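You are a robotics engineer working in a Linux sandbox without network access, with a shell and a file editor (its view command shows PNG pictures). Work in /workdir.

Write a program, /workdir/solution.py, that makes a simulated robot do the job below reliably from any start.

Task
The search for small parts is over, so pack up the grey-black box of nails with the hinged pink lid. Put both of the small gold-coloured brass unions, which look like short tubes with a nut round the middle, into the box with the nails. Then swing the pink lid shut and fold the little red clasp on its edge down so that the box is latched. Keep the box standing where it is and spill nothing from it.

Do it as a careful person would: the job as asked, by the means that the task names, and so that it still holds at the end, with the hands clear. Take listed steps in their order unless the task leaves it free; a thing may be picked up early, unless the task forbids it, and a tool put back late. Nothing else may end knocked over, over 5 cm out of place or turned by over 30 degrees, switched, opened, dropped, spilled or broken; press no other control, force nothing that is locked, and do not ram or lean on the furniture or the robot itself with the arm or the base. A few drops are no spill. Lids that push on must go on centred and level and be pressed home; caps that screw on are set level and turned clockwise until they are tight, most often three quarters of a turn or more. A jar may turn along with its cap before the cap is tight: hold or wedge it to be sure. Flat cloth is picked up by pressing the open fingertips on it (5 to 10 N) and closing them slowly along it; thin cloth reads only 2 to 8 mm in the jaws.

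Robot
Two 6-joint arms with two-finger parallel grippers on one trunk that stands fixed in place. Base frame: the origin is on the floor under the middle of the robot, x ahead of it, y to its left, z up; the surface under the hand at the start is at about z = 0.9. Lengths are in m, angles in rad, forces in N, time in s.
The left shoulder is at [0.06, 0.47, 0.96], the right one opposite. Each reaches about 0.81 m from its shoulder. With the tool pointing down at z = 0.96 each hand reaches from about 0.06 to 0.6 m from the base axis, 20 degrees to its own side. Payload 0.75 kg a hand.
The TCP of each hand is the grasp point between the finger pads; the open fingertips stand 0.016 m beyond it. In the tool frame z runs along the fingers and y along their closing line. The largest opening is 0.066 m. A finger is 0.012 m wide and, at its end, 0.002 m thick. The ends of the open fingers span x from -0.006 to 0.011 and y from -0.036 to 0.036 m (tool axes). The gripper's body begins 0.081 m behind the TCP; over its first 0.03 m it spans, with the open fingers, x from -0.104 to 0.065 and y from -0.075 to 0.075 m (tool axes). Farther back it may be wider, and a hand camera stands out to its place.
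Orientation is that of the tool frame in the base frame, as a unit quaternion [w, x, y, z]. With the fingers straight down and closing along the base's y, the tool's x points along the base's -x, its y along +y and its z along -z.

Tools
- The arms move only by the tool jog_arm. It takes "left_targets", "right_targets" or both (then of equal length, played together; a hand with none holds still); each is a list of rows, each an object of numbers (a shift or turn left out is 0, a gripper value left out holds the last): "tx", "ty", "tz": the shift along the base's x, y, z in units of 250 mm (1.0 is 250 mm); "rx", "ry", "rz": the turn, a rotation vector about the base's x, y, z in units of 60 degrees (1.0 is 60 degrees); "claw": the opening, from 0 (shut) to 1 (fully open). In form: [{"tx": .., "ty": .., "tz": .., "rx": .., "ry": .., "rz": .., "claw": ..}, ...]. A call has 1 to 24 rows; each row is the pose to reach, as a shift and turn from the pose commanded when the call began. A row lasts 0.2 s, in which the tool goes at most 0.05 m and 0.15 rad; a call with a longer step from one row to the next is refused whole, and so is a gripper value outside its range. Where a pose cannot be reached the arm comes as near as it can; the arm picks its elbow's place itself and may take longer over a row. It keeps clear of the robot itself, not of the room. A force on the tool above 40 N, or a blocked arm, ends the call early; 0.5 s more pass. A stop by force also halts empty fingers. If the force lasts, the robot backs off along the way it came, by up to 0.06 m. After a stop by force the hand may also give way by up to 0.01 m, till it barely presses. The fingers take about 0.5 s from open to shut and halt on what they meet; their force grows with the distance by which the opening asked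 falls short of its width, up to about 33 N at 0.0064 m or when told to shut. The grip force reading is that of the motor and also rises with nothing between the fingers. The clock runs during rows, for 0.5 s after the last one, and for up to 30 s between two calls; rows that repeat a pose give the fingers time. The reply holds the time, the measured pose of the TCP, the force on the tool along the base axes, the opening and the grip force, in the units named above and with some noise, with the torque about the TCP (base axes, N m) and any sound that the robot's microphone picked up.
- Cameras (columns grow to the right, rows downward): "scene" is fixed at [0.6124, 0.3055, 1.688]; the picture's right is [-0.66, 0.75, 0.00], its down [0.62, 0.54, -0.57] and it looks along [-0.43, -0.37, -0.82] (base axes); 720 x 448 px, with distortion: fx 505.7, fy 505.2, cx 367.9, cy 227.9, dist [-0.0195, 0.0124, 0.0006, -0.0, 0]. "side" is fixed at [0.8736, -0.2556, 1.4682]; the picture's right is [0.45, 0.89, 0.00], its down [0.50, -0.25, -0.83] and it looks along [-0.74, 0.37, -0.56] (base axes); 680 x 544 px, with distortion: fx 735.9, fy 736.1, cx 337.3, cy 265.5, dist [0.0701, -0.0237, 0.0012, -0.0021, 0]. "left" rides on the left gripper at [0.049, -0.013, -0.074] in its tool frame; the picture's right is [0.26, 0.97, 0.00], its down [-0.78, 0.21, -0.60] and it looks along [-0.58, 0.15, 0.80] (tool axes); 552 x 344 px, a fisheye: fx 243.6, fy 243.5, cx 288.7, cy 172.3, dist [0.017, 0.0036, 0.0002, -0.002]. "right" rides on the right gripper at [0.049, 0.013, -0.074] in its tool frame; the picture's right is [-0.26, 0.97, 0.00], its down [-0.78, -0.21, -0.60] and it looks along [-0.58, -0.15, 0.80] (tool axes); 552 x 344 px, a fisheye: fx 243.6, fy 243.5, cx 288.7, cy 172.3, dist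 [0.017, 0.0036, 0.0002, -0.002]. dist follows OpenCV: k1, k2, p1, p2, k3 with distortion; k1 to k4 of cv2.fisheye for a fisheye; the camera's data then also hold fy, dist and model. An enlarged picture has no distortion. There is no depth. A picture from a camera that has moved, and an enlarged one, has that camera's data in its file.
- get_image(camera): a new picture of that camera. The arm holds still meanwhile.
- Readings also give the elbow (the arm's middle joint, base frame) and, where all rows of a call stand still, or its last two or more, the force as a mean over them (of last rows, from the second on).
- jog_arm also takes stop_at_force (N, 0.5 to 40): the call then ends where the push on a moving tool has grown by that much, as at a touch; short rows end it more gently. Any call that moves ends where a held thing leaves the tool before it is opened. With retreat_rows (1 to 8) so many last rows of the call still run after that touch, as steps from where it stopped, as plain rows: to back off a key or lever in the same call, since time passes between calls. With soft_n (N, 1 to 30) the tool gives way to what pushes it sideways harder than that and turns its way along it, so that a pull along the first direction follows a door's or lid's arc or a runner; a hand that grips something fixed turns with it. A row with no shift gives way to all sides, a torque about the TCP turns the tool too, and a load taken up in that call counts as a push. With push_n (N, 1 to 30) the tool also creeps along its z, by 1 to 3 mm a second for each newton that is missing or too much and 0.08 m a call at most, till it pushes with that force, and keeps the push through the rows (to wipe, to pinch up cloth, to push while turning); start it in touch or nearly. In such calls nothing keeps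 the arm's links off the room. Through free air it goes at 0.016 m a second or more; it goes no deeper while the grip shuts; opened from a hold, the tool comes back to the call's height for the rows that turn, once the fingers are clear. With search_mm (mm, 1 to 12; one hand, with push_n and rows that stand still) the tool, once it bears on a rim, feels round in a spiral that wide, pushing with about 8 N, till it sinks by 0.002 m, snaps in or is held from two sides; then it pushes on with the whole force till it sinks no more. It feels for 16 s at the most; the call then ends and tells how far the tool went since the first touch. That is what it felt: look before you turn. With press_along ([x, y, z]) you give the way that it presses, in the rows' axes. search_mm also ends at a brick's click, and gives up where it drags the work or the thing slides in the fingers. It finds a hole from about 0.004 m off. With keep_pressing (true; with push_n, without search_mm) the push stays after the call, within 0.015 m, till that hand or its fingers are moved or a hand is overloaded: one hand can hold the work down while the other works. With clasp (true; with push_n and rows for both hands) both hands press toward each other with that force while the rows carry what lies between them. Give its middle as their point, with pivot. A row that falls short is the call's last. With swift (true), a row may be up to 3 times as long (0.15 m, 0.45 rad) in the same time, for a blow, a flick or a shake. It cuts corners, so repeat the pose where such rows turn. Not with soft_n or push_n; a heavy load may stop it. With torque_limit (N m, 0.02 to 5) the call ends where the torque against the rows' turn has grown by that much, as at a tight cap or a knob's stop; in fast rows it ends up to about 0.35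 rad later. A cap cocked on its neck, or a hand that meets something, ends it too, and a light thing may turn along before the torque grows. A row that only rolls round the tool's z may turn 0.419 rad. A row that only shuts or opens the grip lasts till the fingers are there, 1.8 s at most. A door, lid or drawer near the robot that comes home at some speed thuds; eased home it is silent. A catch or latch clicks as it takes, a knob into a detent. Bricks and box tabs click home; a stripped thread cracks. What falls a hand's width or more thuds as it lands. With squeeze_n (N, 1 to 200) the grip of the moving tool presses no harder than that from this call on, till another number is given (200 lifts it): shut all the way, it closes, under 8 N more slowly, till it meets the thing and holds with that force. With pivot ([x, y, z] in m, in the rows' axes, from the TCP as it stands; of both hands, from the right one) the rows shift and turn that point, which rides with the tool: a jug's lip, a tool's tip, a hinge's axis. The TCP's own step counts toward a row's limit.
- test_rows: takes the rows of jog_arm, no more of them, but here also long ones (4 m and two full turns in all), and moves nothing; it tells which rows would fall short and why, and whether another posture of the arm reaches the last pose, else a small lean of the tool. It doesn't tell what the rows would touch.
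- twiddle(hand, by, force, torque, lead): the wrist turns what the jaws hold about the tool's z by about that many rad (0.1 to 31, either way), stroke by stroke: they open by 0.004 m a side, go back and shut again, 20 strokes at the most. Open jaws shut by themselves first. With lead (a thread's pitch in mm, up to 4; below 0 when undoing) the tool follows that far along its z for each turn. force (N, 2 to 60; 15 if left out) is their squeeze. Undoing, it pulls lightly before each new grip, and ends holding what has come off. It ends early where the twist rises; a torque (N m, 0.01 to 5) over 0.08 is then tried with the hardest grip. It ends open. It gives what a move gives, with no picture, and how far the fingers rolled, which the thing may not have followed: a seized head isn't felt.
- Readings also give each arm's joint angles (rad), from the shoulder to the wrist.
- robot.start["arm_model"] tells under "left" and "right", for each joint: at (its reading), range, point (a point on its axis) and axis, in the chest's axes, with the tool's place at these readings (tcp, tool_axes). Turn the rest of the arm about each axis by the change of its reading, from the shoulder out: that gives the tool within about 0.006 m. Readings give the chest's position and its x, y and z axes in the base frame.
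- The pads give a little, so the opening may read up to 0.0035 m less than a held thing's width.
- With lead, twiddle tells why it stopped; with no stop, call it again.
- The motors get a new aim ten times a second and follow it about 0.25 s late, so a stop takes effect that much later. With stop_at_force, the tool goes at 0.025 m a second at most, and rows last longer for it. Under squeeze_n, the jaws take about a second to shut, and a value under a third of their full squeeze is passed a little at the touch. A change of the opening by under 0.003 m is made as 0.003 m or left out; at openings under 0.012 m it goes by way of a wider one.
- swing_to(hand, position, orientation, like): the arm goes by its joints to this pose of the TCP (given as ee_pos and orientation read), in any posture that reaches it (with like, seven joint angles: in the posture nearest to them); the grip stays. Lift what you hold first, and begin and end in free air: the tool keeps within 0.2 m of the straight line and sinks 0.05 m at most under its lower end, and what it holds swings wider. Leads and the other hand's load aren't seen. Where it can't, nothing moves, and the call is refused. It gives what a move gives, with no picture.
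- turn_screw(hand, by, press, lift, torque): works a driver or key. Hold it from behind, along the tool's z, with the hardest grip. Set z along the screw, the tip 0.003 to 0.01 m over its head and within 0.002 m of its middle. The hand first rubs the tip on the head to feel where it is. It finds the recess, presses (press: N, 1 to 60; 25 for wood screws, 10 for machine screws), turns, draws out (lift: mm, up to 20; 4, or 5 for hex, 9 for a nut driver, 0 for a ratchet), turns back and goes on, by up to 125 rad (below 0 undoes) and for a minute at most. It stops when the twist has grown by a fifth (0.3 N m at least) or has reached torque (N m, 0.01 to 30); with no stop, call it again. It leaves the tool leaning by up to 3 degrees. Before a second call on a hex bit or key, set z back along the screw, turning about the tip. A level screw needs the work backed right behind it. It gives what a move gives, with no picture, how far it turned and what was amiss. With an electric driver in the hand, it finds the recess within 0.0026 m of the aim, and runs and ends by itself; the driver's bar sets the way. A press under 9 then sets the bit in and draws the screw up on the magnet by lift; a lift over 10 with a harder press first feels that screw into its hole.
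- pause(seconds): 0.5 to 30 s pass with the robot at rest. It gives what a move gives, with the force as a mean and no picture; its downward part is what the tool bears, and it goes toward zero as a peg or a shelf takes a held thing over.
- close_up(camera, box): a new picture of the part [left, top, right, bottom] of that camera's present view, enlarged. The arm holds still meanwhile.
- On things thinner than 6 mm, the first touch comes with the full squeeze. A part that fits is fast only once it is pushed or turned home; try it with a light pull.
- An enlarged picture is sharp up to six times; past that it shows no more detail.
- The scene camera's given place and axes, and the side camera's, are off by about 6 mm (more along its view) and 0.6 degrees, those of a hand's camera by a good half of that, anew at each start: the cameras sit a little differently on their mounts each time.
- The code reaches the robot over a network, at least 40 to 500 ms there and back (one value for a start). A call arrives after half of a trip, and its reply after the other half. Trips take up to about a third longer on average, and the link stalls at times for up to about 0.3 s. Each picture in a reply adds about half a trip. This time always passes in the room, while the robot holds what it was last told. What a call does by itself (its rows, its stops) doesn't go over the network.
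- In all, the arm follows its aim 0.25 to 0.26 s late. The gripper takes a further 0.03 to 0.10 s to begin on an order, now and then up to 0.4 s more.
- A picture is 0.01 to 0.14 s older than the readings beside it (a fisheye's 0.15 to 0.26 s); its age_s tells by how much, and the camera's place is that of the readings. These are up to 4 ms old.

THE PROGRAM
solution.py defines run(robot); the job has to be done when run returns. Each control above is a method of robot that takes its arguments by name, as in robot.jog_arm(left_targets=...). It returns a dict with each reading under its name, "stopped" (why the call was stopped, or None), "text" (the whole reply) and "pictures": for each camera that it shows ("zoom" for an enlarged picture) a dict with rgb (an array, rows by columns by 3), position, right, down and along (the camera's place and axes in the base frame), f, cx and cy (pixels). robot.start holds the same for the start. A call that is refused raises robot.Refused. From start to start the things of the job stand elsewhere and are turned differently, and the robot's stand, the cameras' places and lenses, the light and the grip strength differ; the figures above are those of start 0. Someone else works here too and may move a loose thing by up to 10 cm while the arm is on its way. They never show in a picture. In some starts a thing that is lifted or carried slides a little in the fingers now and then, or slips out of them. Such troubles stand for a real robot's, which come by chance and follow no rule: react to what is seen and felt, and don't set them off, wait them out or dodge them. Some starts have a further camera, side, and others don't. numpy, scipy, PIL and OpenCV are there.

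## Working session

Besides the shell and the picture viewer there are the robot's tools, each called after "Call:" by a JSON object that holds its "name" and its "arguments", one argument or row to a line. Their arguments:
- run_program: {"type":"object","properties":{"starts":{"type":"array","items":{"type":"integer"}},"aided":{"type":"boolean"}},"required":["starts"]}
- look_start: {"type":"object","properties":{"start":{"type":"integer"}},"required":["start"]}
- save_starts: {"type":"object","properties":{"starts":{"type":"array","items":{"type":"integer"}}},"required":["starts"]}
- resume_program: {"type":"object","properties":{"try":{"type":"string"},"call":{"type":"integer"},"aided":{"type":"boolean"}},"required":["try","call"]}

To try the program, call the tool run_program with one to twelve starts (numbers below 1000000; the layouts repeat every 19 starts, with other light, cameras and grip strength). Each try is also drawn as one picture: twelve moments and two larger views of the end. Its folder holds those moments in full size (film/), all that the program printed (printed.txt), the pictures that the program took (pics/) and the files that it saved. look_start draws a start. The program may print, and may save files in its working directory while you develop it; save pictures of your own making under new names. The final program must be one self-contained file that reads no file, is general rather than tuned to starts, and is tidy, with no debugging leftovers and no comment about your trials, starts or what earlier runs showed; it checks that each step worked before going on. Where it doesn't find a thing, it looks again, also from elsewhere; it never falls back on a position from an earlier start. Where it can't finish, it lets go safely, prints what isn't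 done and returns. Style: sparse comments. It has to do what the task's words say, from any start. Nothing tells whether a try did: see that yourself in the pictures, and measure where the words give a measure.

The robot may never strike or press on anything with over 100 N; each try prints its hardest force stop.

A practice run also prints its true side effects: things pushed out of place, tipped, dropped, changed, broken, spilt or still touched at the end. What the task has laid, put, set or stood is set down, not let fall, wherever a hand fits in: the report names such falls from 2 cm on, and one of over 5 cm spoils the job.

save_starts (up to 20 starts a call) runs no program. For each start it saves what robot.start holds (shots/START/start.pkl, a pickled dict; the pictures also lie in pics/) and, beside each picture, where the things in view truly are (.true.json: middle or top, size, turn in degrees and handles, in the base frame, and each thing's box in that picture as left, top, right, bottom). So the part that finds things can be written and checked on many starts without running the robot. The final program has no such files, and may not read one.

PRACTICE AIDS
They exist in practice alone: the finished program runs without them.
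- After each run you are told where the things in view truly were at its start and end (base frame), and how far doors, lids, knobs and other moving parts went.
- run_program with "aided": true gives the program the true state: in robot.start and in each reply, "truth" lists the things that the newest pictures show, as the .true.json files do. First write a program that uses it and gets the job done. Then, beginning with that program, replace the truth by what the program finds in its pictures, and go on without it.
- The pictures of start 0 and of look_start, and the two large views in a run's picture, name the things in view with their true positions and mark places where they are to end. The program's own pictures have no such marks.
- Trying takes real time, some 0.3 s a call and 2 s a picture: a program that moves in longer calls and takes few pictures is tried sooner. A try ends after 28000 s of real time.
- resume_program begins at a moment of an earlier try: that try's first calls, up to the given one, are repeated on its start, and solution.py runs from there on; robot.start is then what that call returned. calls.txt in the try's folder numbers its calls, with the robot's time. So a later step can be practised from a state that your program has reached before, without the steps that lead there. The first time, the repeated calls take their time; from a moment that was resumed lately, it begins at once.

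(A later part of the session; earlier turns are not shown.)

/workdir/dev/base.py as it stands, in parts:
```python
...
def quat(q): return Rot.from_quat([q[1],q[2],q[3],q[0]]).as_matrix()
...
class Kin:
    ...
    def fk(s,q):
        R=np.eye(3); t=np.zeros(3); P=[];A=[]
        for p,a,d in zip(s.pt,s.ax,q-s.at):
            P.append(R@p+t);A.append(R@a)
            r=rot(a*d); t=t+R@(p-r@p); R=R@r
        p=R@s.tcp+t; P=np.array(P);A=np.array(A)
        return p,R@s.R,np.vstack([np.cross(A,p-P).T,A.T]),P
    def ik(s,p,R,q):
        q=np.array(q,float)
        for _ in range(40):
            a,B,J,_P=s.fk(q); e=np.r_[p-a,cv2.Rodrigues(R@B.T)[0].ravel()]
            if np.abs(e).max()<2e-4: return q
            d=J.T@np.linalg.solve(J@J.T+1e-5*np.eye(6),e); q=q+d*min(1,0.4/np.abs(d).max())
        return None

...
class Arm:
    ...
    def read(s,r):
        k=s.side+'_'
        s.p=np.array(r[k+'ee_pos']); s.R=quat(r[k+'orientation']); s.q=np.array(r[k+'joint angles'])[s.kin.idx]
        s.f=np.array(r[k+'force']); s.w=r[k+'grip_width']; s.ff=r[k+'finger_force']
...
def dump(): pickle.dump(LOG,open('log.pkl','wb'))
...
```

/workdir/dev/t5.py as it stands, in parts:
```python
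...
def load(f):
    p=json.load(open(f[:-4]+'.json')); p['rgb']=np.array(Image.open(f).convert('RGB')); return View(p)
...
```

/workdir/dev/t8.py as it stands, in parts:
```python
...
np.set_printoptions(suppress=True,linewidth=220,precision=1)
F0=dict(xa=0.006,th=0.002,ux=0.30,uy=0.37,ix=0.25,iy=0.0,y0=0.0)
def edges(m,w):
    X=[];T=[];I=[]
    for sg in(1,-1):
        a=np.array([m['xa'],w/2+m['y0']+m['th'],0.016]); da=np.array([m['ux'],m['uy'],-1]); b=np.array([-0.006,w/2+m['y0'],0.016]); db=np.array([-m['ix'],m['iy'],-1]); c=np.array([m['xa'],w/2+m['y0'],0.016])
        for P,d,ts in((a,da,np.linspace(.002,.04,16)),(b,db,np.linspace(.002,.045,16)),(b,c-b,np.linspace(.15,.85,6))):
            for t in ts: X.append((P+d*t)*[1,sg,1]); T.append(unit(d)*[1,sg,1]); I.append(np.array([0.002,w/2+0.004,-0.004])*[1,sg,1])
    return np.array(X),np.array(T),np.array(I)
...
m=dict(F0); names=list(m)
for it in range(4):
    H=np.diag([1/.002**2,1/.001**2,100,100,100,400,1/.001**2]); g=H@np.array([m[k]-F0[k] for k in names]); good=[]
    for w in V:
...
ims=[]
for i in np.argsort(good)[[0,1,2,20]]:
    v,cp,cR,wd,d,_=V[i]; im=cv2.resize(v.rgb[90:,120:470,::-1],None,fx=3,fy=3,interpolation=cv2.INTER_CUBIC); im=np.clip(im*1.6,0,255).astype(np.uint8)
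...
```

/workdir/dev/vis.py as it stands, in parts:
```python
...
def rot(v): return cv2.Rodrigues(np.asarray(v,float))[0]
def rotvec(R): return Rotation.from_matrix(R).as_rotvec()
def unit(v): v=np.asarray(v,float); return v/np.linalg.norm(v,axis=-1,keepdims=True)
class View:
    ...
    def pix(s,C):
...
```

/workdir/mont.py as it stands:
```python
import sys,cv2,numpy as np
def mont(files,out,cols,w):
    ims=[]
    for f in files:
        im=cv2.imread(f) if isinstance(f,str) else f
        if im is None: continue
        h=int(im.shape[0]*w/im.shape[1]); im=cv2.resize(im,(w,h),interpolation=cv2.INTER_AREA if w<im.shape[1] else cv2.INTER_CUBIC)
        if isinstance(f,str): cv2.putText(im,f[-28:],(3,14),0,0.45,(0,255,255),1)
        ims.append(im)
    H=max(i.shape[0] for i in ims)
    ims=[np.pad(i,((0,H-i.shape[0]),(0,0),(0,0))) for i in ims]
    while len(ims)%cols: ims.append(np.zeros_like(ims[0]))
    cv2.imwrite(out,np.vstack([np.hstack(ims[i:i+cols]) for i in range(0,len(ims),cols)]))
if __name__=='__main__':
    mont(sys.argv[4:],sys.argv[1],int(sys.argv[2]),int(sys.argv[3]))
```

View /workdir/v/a.png

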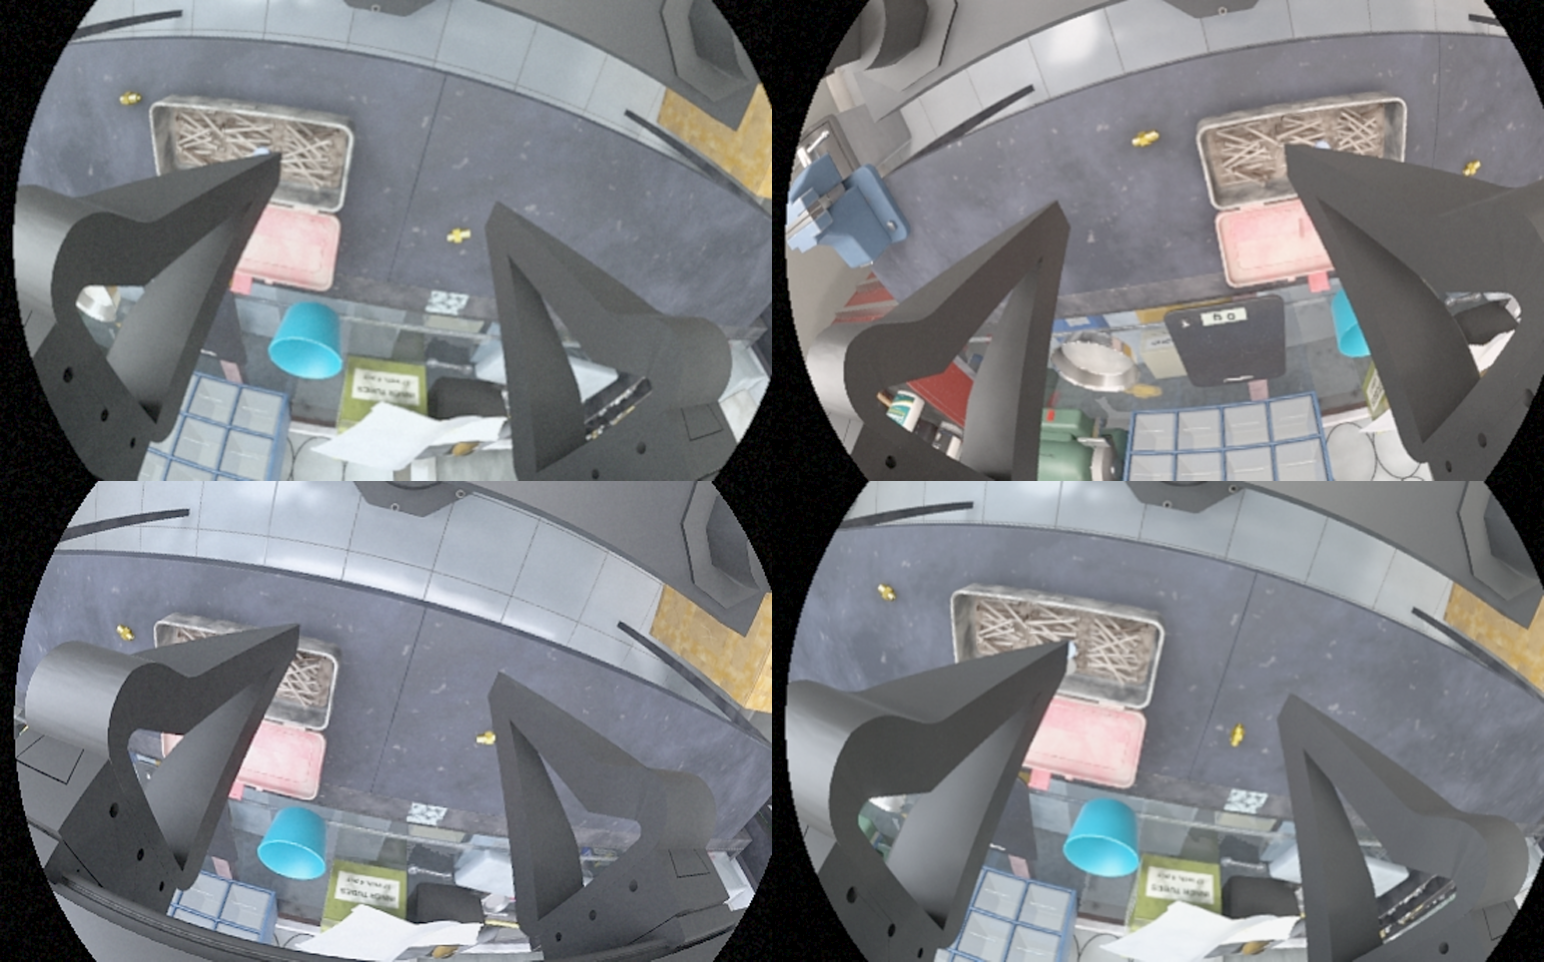

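```bash
cd /workdir; cat > dev/t9.py <<'E'
import sys; sys.path.insert(0,'dev'); sys.path.insert(0,'.')
from base import pickle,quat
from vis import *
np.set_printoptions(suppress=True,precision=1)
def ray(v,uv):
    xy=(np.array(uv)-v.c)/v.f; td=np.linalg.norm(xy); t=td
    for _ in range(8): t2=t*t; t=td/(1+t2*(v.d[0]+t2*(v.d[1]+t2*(v.d[2]+t2*v.d[3]))))
    return np.r_[xy/td*np.sin(t),np.cos(t)]
data={(0,'left'):([279,152],[498,202],[279,180],[487,227],(1.3,2.8,4.2)),(0,'right'):([1057-772,201],[1287-772,144],[1070-772,227],[1287-772,172],(-5.8,-1.6,6.8)),
(4,'left'):([299,624-481],[499,671-481],[298,649-481],[489,696-481],(3.5,0,-5)),(13,'left'):([1071-772,640-481],[1292-772,692-481],[1070-772,668-481],[1279-772,720-481],(2,-1.6,8))}
for (s,side),d in data.items():
    st=pickle.load(open(f'shots/{s}/start.pkl','rb')); v=View(st['pictures'][side]); tp=np.array(st[side+'_ee_pos']); tR=quat(st[side+'_orientation'])
    cp=tR.T@(v.p-tp); cR=tR.T@v.R
    out=[]
    for a,b in((d[0],d[1]),(d[2],d[3])):
        ra,rb=(cR@ray(v,np.array(u)/1.4) for u in(a,b))
        A=np.c_[-ra,rb]; t=np.linalg.lstsq(A,[0,0.066,0],rcond=None)[0]
        mid=cp+(ra*t[0]+rb*t[1])/2; out.append(mid*1e3+d[4]); out.append((rb*t[1]-ra*t[0])*1e3)
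    print(s,side,cp*1e3,*out)
E
python3 dev/t9.py
```

```text
0 left [ 49.3 -12.3 -73.3] [ 9.  -2.  18.4] [ 0.1 66.   0.1] [-0.6 -1.6 19. ] [-0.2 66.  -0.1]
0 right [ 48.   12.6 -74.6] [ 5.7 -1.4 15.1] [ 0.4 66.   0.2] [-3.8 -1.9 16.2] [ 1.4 66.   0.7]
4 left [ 47.9 -11.6 -73.3] [ 9.7 -1.3 19.6] [ 0.2 66.   0.1] [ 0.1 -0.7 20. ] [-0.9 66.  -0.5]
13 left [ 47.4 -13.5 -73.7] [ 8.4 -1.2 19.2] [ 0.1 66.   0. ] [-1.6 -0.7 19.6] [-1.3 66.  -0.8]
```

```bash
cd /workdir; python3 - <<'E'
s=open('dev/t8.py').read()
s=s.replace("F0=dict(xa=0.006,th=0.002,ux=0.30,uy=0.37,ix=0.25,iy=0.0,y0=0.0)","F0=dict(xa=0.008,th=0.001,ux=0.27,uy=0.38,ix=0.30,xb=-0.002,y0=-0.001)")
s=s.replace("b=np.array([-0.006,w/2+m['y0'],0.016]); db=np.array([-m['ix'],m['iy'],-1])","b=np.array([m['xb'],w/2+m['y0'],0.016]); db=np.array([-m['ix'],0,-1])")
s=s.replace("100,100,100,400,1/.001**2","100,100,100,1/.002**2,1/.002**2")
s=s.replace("for it in range(4)","for it in range(6)")
open('dev/t8.py','w').write(s)
E
time python3 dev/t8.py
```

```text
0.21 0.14 {'xa': 0.0078, 'th': 0.0013, 'ux': 0.2486, 'uy': 0.4117, 'ix': 0.2896, 'xb': -0.0035, 'y0': 0.0018}
0.2 0.11 {'xa': 0.008, 'th': -0.0, 'ux': 0.2298, 'uy': 0.4354, 'ix': 0.2543, 'xb': -0.0046, 'y0': 0.004}
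0.34 0.26 {'xa': 0.0086, 'th': 0.0007, 'ux': 0.212, 'uy': 0.4391, 'ix': 0.222, 'xb': -0.0034, 'y0': 0.0016}
0.46 0.3 {'xa': 0.0088, 'th': 0.0013, 'ux': 0.2036, 'uy': 0.4436, 'ix': 0.2288, 'xb': -0.0022, 'y0': -0.0}
0.47 0.25 {'xa': 0.009, 'th': 0.0014, 'ux': 0.2041, 'uy': 0.4297, 'ix': 0.2316, 'xb': -0.0011, 'y0': -0.0011}
0.51 0.29 {'xa': 0.009, 'th': 0.0016, 'ux': 0.206, 'uy': 0.4198, 'ix': 0.2277, 'xb': -0.0005, 'y0': -0.0017}
mean [ 0.3 -0.2 -1.4] sd [3.  2.1 5.1] max [ 6.2  4.4 11.8]
(0, 'left') [1.2 4.  0.8] [ 49.3 -12.3 -73.3] [-31.2 -24.   72.4]
(0, 'right') [-1.1  2.7  4. ] [ 48.   12.6 -74.6] [-25.7 -33.3 100.7]
(4, 'left') [ 1.6  1.3 -5.7] [ 47.9 -11.6 -73.3] [-31.  -24.   72.5]
(4, 'right') [-0.3  1.  -3.2] [ 48.5  12.5 -74.8] [-25.6 -33.4 100.8]
(13, 'left') [ 4.7  0.1 -1.8] [ 47.4 -13.5 -73.7] [-31.1 -24.   72.5]
(13, 'right') [-1.8  1.6  2. ] [ 48.9  13.3 -74.4] [-25.6 -33.5 100.8]
real	0m22.665s
user	0m21.454s
sys	0m1.402s
```

View /workdir/v/a.png

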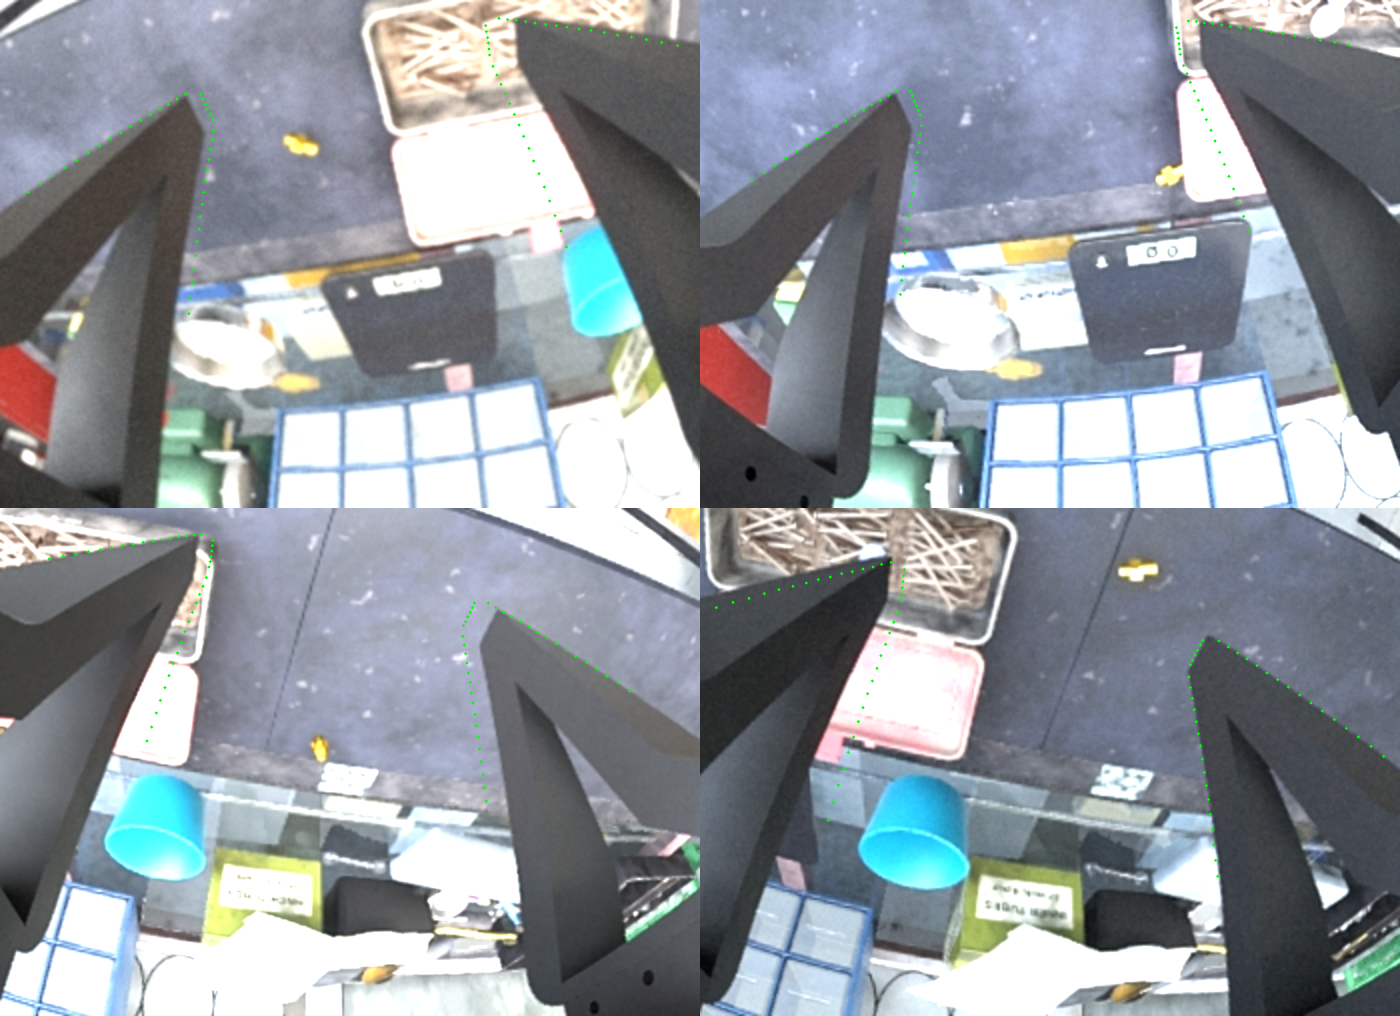

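```bash
cd /workdir; cat > dev/t10.py <<'E'
import sys; sys.path.insert(0,'dev'); sys.path.insert(0,'.')
from base import pickle,quat
from vis import *
from mont import mont
ims=[];out={}
for s in(0,4,13):
    log=pickle.load(open(f'runs/008_start{s}/log.pkl','rb'))
    for side in('left','right'):
        P=[e for e in log if e['kind']=='pic' and e['cam']==side and e['box'] is None]
        A=np.mean([e['pic']['rgb'].astype(np.float32) for e in P],0)
        cps=[e['pose'][1].T@(np.array(e['pic']['position'])-e['pose'][0]) for e in P]
        v=View(P[0]['pic']); cR=Rotation.from_matrix([e['pose'][1].T@View(e['pic']).R for e in P]).mean().as_matrix()
        print(s,side,len(P),np.mean(cps,0).round(4),np.std(cps,0).round(4),np.degrees(rotvec(cR)).round(2))
        out[s,side]=(A,v,np.mean(cps,0),cR)
        ims.append(np.clip(cv2.resize(A[80:260,130:450,::-1],None,fx=2.4,fy=2.4,interpolation=cv2.INTER_CUBIC)*1.7,0,255).astype(np.uint8))
pickle.dump(out,open('dev/avg.pkl','wb'))
mont(ims[:4],'v/a.png',2,768)
E
python3 dev/t10.py
```

```text
0 left 19 [ 0.0495 -0.0132 -0.0737] [0.0003 0.0006 0.0005] [-31.19 -23.97  72.45]
0 right 19 [ 0.0482  0.0126 -0.0745] [0.0004 0.0003 0.0002] [-25.69 -33.39 100.8 ]
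4 left 11 [ 0.0495 -0.012  -0.0738] [0.0004 0.0004 0.0004] [-31.19 -24.01  72.35]
4 right 19 [ 0.0485  0.0128 -0.0748] [0.0003 0.0003 0.0002] [-25.63 -33.34 100.76]
13 left 19 [ 0.0482 -0.0128 -0.0731] [0.0003 0.0005 0.0003] [-31.13 -24.03  72.42]
13 right 19 [ 0.0484  0.0132 -0.0746] [0.0004 0.0002 0.0003] [-25.66 -33.33 100.81]
```

View /workdir/v/a.png

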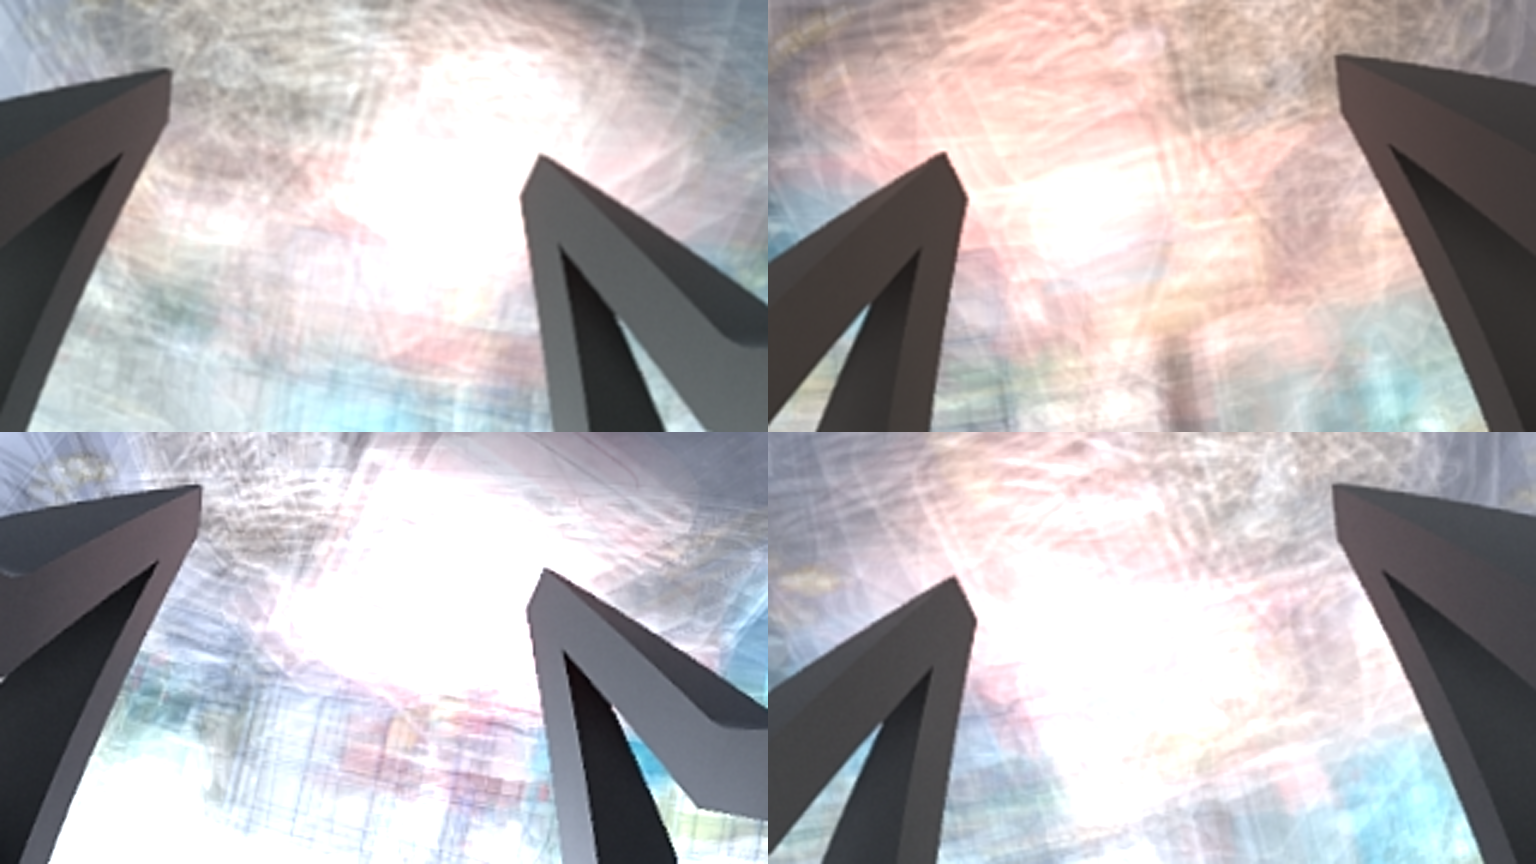

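```bash
cd /workdir; cat > dev/t11.py <<'E'
import sys; sys.path.insert(0,'dev'); sys.path.insert(0,'.')
from base import pickle,quat
from vis import *
from scipy.optimize import least_squares
np.set_printoptions(suppress=True,precision=2,linewidth=200)
avg=pickle.load(open('dev/avg.pkl','rb'))
L={(0,'left'):((0,0),[[(171,70),(169,121),(0,100),(32,430)],[(542,154),(521,198),(768,302),(551,430)]]),
(0,'right'):((768,0),[[(946,152),(969,199),(768,253),(937,430)],[(1335,56),(1340,113),(1535,85),(1488,430)]]),
(4,'left'):((0,432),[[(201,486),(199,537),(0,514),(48,863)],[(545,568),(527,612),(768,708),(563,863)]]),
(4,'right'):((768,432),[[(956,576),(977,623),(768,678),(948,863)],[(1332,485),(1338,541),(1535,512),(1490,863)]])}
box={(0,'left'):(1.3,2.8,4.2),(0,'right'):(-5.8,-1.6,6.8),(4,'left'):(3.5,0,-5),(4,'right'):(-3.9,-1.5,3.9)}
def res(x):
    xa,xb,ya,yb,ux,uy,ix,iy,zb=x[:9]; o=[(ux-0.25)/0.02,ix/1,iy/0.02,(zb-0.016)/0.001]
    for k,(key,(off,fs)) in enumerate(L.items()):
        A,v,cp,cR=avg[key]; d=x[9+6*k:12+6*k]; r=x[12+6*k:15+6*k]; o+=list(d/0.004)+list(r/0.005)
        pr=lambda P:v.pix((np.array(P)-cp-d)@(rot(r)@cR))
        for sg,pts in zip((-1,1),fs):
            U=(np.array(pts)-off+0.5)/2.4-0.5+[130,80]; m=np.array([1,sg,1])
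            a=np.array([xa,0.033+ya,0.016]); b=np.array([xb,0.033+yb,zb])
            o+=list((pr([a*m,b*m])-U[:2]).ravel()/0.5)
            for P,D,u in((a,[ux,uy,-1],U[2]),(b,[-ix,iy,-1],U[3])):
                c=pr((P+np.linspace(0,0.08,200)[:,None]*np.array(D))*m); i=np.linalg.norm(c-u,axis=1).argmin().clip(0,198); t=unit(c[i+1]-c[i]); o.append((t[0]*(u-c[i])[1]-t[1]*(u-c[i])[0])/0.5)
    return np.array(o)
x0=np.r_[0.009,-0.001,0,0,0.25,0.38,0.25,0,0.016,np.zeros(24)]
s=least_squares(res,x0,x_scale=0.01,diff_step=None); x=s.x
print(x[:4]*1e3,x[4:8],x[8]*1e3,np.sqrt(np.mean(s.fun**2)))
for k,key in enumerate(L): print(key,x[9+6*k:12+6*k]*1e3,np.degrees(x[12+6*k:15+6*k]),box[key])
E
python3 dev/t11.py
```

```text
[ 9.12 -1.02  0.2   0.  ] [0.27 0.28 0.39 0.11] 15.713767005395809 1.3652110448498294
(0, 'left') [2.   4.59 0.25] [-0.31 -0.15 -0.05] (1.3, 2.8, 4.2)
(0, 'right') [-2.14 -0.39  5.57] [-0.44  0.12 -0.07] (-5.8, -1.6, 6.8)
(4, 'left') [ 1.91  0.83 -7.4 ] [ 0.03 -0.15 -0.2 ] (3.5, 0, -5)
(4, 'right') [-1.77 -1.82  1.9 ] [-0.66  0.24 -0.37] (-3.9, -1.5, 3.9)
```

```bash
cd /workdir; python3 - <<'E'
s=open('dev/t8.py').read()
s=s.replace("F0=dict(xa=0.008,th=0.001,ux=0.27,uy=0.38,ix=0.30,xb=-0.002,y0=-0.001)","F0=dict(xa=0.009,th=0.0002,ux=0.27,uy=0.28,ix=0.39,xb=-0.001,y0=0.0,iy=0.11)")
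s=s.replace("db=np.array([-m['ix'],0,-1])","db=np.array([-m['ix'],m['iy'],-1])")
s=s.replace("1/.002**2,1/.002**2]","1/.002**2,1/.002**2,100]")
s=s.replace("np.linspace(.002,.04,16)","np.linspace(.002,.03,14)").replace("np.linspace(.002,.045,16)","np.linspace(.002,.03,14)")
s=s.replace("np.array([0.002,w/2+0.004,-0.004])","np.array([0.004,w/2+0.001,0.008])")
s=s.replace("np.argsort(good)[[0,1,2,20]]","np.argsort(good)[[0,1,2,3]]")
open('dev/t8.py','w').write(s)
E
time python3 dev/t8.py
```

```text
0.78 0.59 {'xa': 0.0089, 'th': 0.0012, 'ux': 0.2389, 'uy': 0.3463, 'ix': 0.3646, 'xb': -0.0011, 'y0': 0.0, 'iy': 0.1016}
0.87 0.65 {'xa': 0.0089, 'th': 0.0015, 'ux': 0.2188, 'uy': 0.3913, 'ix': 0.3593, 'xb': -0.0011, 'y0': 0.0, 'iy': 0.0997}
0.9 0.65 {'xa': 0.0089, 'th': 0.0015, 'ux': 0.2088, 'uy': 0.4157, 'ix': 0.3573, 'xb': -0.0011, 'y0': 0.0, 'iy': 0.0988}
0.91 0.66 {'xa': 0.0089, 'th': 0.0016, 'ux': 0.2053, 'uy': 0.423, 'ix': 0.3569, 'xb': -0.0011, 'y0': -0.0, 'iy': 0.0987}
0.91 0.65 {'xa': 0.0089, 'th': 0.0016, 'ux': 0.2042, 'uy': 0.4251, 'ix': 0.3565, 'xb': -0.0011, 'y0': -0.0, 'iy': 0.0986}
0.91 0.65 {'xa': 0.0089, 'th': 0.0016, 'ux': 0.2042, 'uy': 0.4248, 'ix': 0.3567, 'xb': -0.0011, 'y0': -0.0, 'iy': 0.0987}
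mean [ 0.  -0.4  0.3] sd [3.  2.  4.3] max [6.8 4.4 9.3]
(0, 'left') [ 2.   4.4 -0.5] [ 49.3 -12.3 -73.3] [-31.2 -24.   72.4]
(0, 'right') [-2.3  0.2  6.3] [ 48.   12.6 -74.6] [-25.7 -33.3 100.7]
(4, 'left') [ 3.   1.  -9.3] [ 47.9 -11.6 -73.3] [-31.  -24.   72.5]
(4, 'right') [-2.   0.3  2.8] [ 48.5  12.5 -74.8] [-25.6 -33.4 100.8]
(13, 'left') [2.9 0.1 4.6] [ 47.4 -13.5 -73.7] [-31.1 -24.   72.5]
(13, 'right') [-0.3  2.  -1.7] [ 48.9  13.3 -74.4] [-25.6 -33.5 100.8]
real	0m22.358s
user	0m21.224s
sys	0m1.315s
```

View /workdir/v/a.png

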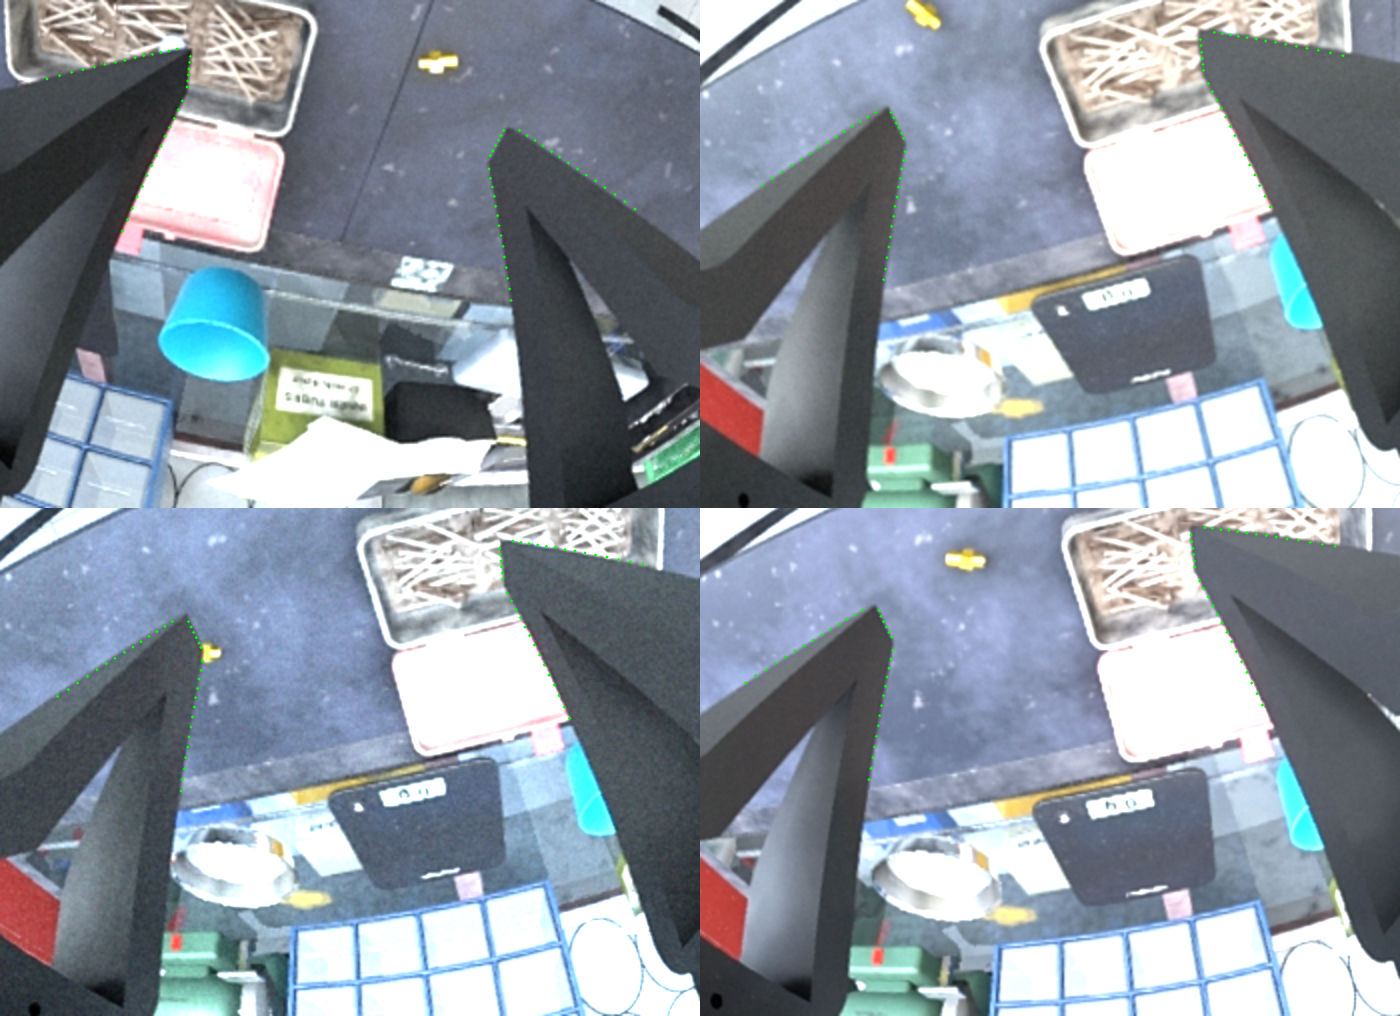

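```bash
cd /workdir; cat > dev/t12.py <<'E'
import sys; sys.path.insert(0,'dev'); sys.path.insert(0,'.')
from base import *
np.set_printoptions(suppress=True,precision=2,linewidth=200)
def grav(k,q):
    p,R,J,P=k.fk(q); ax=J[3:].T; g=np.array([0,0,-9.81])
    ms=[((P[1]+P[2])/2,1),((P[2]+P[4])/2,2),(p-0.12*R[:,2]-0.01*R[:,0],5)]
    return np.array([[np.cross(c-P[j],g)@ax[j]*(j<=l) for c,l in ms] for j in range(6)])
for s in(0,4,13):
  log=pickle.load(open(f'runs/008_start{s}/log.pkl','rb')); st=log[0]['r']
  for side in('left','right'):
    k=Kin(st,side); E=[];D=[];T=[];G=[];S=[];qp=None
    for e in log:
        if e['kind']!='jog' or e['side']!=side: continue
        r=e['r']; q=np.array(r[side+'_joint angles'])[k.idx]; p,R,J,P=k.fk(q)
        E.append(np.r_[(np.array(r[side+'_ee_pos'])-p)*1e3,np.degrees(rotvec(quat(r[side+'_orientation'])@R.T))])
        qc=k.ik(e['cp'],e['cR'],q)
        if qc is not None and qp is not None and not r['stopped']:
            f=r.get(side+'_mean force',r[side+'_force'])
            D.append(qc-q); T.append(J.T@np.r_[f,r[side+'_torque']]); G.append(grav(k,q)); S.append(np.where(np.abs(q-qp)>0.004,np.sign(q-qp),0))
        qp=q
    E,D,T,G,S=map(np.array,(E,D,T,G,S))
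    print(s,side,len(D),'fk err mean',E.mean(0),'sd',E.std(0))
    for j in range(6):
        m=S[:,j]!=0; A=np.c_[S[m,j],G[m,j,2],np.ones(m.sum())]; c=np.linalg.lstsq(A,D[m,j],rcond=None)[0]; c2=np.linalg.lstsq(A,T[m,j],rcond=None)[0]
        print('   j',j,'lag mrad: h,g,1',c*1e3,'res',(np.std(A@c-D[m,j])*1e3).round(1),' torque',c2,'res',np.std(A@c2-T[m,j]).round(2),'g range',G[m,j,2].min().round(2),G[m,j,2].max().round(2))
    if s==0: print(k.lim.T)
print(log[3]['r']['text'] if log[3]['kind']=='jog' else log[1]['r']['text'])
E
python3 dev/t12.py
```

```text
0 left 39 fk err mean [-0.01 -0.    0.   -0.01 -0.01  0.  ] sd [0.24 0.27 0.37 0.08 0.07 0.06]
   j 0 lag mrad: h,g,1 [1.43 0.   3.73] res 5.2  torque [-0.09  0.    0.03] res 0.78 g range 0.0 0.0
   j 1 lag mrad: h,g,1 [21.08 -3.33 10.52] res 10.9  torque [-0.02  1.03 -4.31] res 2.02 g range 2.77 5.19
   j 2 lag mrad: h,g,1 [   3.62   36.22 -124.59] res 17.9  torque [-3.91  2.27 -6.53] res 2.48 g range 2.97 3.33
   j 3 lag mrad: h,g,1 [ 2.91 10.95 -7.07] res 7.9  torque [-0.02  0.02 -0.02] res 0.44 g range -0.47 0.42
   j 4 lag mrad: h,g,1 [ 2.48  6.84 -7.05] res 25.1  torque [-0.5   6.29 -1.12] res 2.92 g range 0.08 0.38
   j 5 lag mrad: h,g,1 [   1.99 -418.33    7.07] res 5.0  torque [-0.02 -1.68  0.01] res 0.06 g range -0.05 0.02
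[[-3.05 -1.82  0.03 -3.05 -1.83 -3.05]
 [ 3.05  1.22  3.11  3.05  2.2   3.05]]
0 right 38 fk err mean [ 0.02  0.17  0.03 -0.02  0.01  0.01] sd [0.27 0.26 0.44 0.07 0.04 0.06]
   j 0 lag mrad: h,g,1 [2.08 0.   4.55] res 5.1  torque [-0.13  0.   -0.04] res 0.62 g range 0.0 0.0
   j 1 lag mrad: h,g,1 [14.12 -4.63 16.62] res 12.7  torque [-0.28  0.57 -1.92] res 1.61 g range 2.77 4.68
   j 2 lag mrad: h,g,1 [   3.6  -150.06  458.93] res 13.6  torque [-3.51 -3.69 11.87] res 1.79 g range 2.96 3.2
   j 3 lag mrad: h,g,1 [ 1.48 -1.29 -5.29] res 5.9  torque [-0.04  0.16  0.05] res 0.49 g range -0.51 0.41
   j 4 lag mrad: h,g,1 [  6.4  278.39 -51.14] res 17.4  torque [-0.1   6.26 -0.99] res 2.33 g range 0.08 0.27
   j 5 lag mrad: h,g,1 [   2.04 -422.75    8.5 ] res 6.3  torque [-0.03 -1.04  0.  ] res 0.06 g range -0.01 0.02
[[-3.05 -1.82  0.03 -3.05 -1.83 -3.05]
 [ 3.05  1.22  3.11  3.05  2.2   3.05]]
4 left 25 fk err mean [-0.11  0.14 -0.08  0.   -0.01  0.02] sd [0.33 0.27 0.44 0.08 0.06 0.07]
   j 0 lag mrad: h,g,1 [2.1  0.   6.89] res 3.5  torque [-0.95  0.   -0.12] res 1.23 g range 0.0 0.0
   j 1 lag mrad: h,g,1 [15.11 -4.6  20.94] res 18.7  torque [-0.26  0.63 -2.61] res 1.57 g range 2.74 5.31
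   j 2 lag mrad: h,g,1 [ -1.18 -94.47 305.28] res 19.3  torque [-3.57  2.78 -8.66] res 2.52 g range 2.97 3.36
   j 3 lag mrad: h,g,1 [  2.68  -0.44 -11.88] res 4.3  torque [-0.17  0.32 -0.05] res 0.44 g range -0.49 0.42
   j 4 lag mrad: h,g,1 [  5.77 197.23 -62.27] res 27.0  torque [-1.07 -3.17  1.07] res 2.9 g range 0.08 0.33
   j 5 lag mrad: h,g,1 [  3.59 -72.86   8.84] res 5.4  torque [ 0.01 -2.28  0.  ] res 0.05 g range -0.04 0.01
4 right 38 fk err mean [-0.02  0.02 -0.18  0.    0.02  0.01] sd [0.25 0.28 0.38 0.06 0.07 0.05]
   j 0 lag mrad: h,g,1 [1.43 0.   3.82] res 3.8  torque [-0.35  0.   -0.05] res 0.71 g range 0.0 0.0
   j 1 lag mrad: h,g,1 [10.53 -7.9  34.63] res 14.6  torque [-0.63  0.55 -2.38] res 1.53 g range 2.76 4.68
   j 2 lag mrad: h,g,1 [   4.57 -112.66  343.86] res 8.4  torque [-3.3  -0.41  1.82] res 1.94 g range 2.95 3.23
   j 3 lag mrad: h,g,1 [ 0.93 -6.13 -7.13] res 7.0  torque [-0.13 -0.19  0.07] res 0.43 g range -0.55 0.31
   j 4 lag mrad: h,g,1 [  5.03 144.65 -31.89] res 10.0  torque [-0.37  1.64 -0.1 ] res 2.22 g range -0.02 0.31
   j 5 lag mrad: h,g,1 [   2.31 -272.13    6.5 ] res 8.1  torque [-0.02 -0.49  0.01] res 0.05 g range -0.01 0.02
13 left 39 fk err mean [0.02 0.22 0.13 0.01 0.   0.01] sd [0.3  0.23 0.38 0.06 0.06 0.07]
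   j 0 lag mrad: h,g,1 [2.14 0.   4.46] res 4.8  torque [-0.18  0.   -0.04] res 0.78 g range 0.0 0.0
   j 1 lag mrad: h,g,1 [17.54 -3.1  10.62] res 11.6  torque [ 0.01  0.15 -0.91] res 2.12 g range 2.76 5.19
   j 2 lag mrad: h,g,1 [  2.73 -39.43 117.92] res 17.9  torque [ -2.75  14.02 -44.01] res 2.83 g range 2.97 3.25
   j 3 lag mrad: h,g,1 [ 1.76  5.41 -6.69] res 7.7  torque [-0.04  0.19  0.  ] res 0.44 g range -0.48 0.43
   j 4 lag mrad: h,g,1 [  6.7  249.44 -53.64] res 23.6  torque [-0.3   2.54 -0.85] res 2.72 g range 0.08 0.27
   j 5 lag mrad: h,g,1 [   2.9  -411.09    8.21] res 4.6  torque [-0.02 -0.24  0.  ] res 0.05 g range -0.06 0.02
13 right 38 fk err mean [ 0.19  0.24  0.09  0.   -0.01  0.  ] sd [0.29 0.26 0.35 0.07 0.06 0.07]
   j 0 lag mrad: h,g,1 [0.8  0.   1.76] res 5.2  torque [0.02 0.   0.07] res 0.75 g range 0.0 0.0
   j 1 lag mrad: h,g,1 [17.16 -7.43 28.88] res 12.0  torque [-0.04  0.52 -1.45] res 1.88 g range 2.77 4.68
   j 2 lag mrad: h,g,1 [  6.84 -97.41 291.98] res 10.9  torque [ -3.58   5.06 -14.82] res 2.46 g range 2.96 3.19
   j 3 lag mrad: h,g,1 [ 0.62 14.46 -1.02] res 5.4  torque [-0.02  0.42  0.01] res 0.56 g range -0.51 0.41
   j 4 lag mrad: h,g,1 [  6.51 203.29 -36.17] res 13.2  torque [-0.05  6.93 -0.97] res 2.49 g range 0.07 0.27
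   j 5 lag mrad: h,g,1 [  -0.   -273.78    1.11] res 4.9  torque [-0.03 -1.18  0.  ] res 0.06 g range -0.01 0.02
time: 1.8
left_ee_pos: [0.2779, 0.0846, 1.1326]
left_orientation: [-0.003, 0.0, 1.0, 0.007]
left_force: [-6.1, 10.3, -10.0]
left_torque: [-0.29, -0.23, 0.06]
left_grip_width: 0.0659
left_finger_force: 0.0
left_joint angles: [1.056, 0.394, 0.0, 0.77, 0.0, 1.991, 1.054]
left_elbow: [0.144, 0.3221, 1.2141]
right_ee_pos: [0.2723, -0.2987, 1.1186]
right_orientation: [-0.005, -0.001, 1.0, -0.004]
right_force: [9.3, 8.6, 9.9]
right_torque: [-0.29, 0.17, -0.09]
right_grip_width: 0.0659
right_finger_force: 0.0
right_joint angles: [0.679, -0.262, 0.0, 1.655, 0.0, 1.763, 0.677]
right_elbow: [0.0451, -0.4821, 1.2651]
right joints allow a turn about the tool's z of: [2.269, -3.665]
chest position: [-0.0001, -0.0001, 0.9599]
chest axes: [[1.0, 0.0, 0.0], [0.0, 1.0, 0.0], [0.0, 0.0, 1.0]]
```

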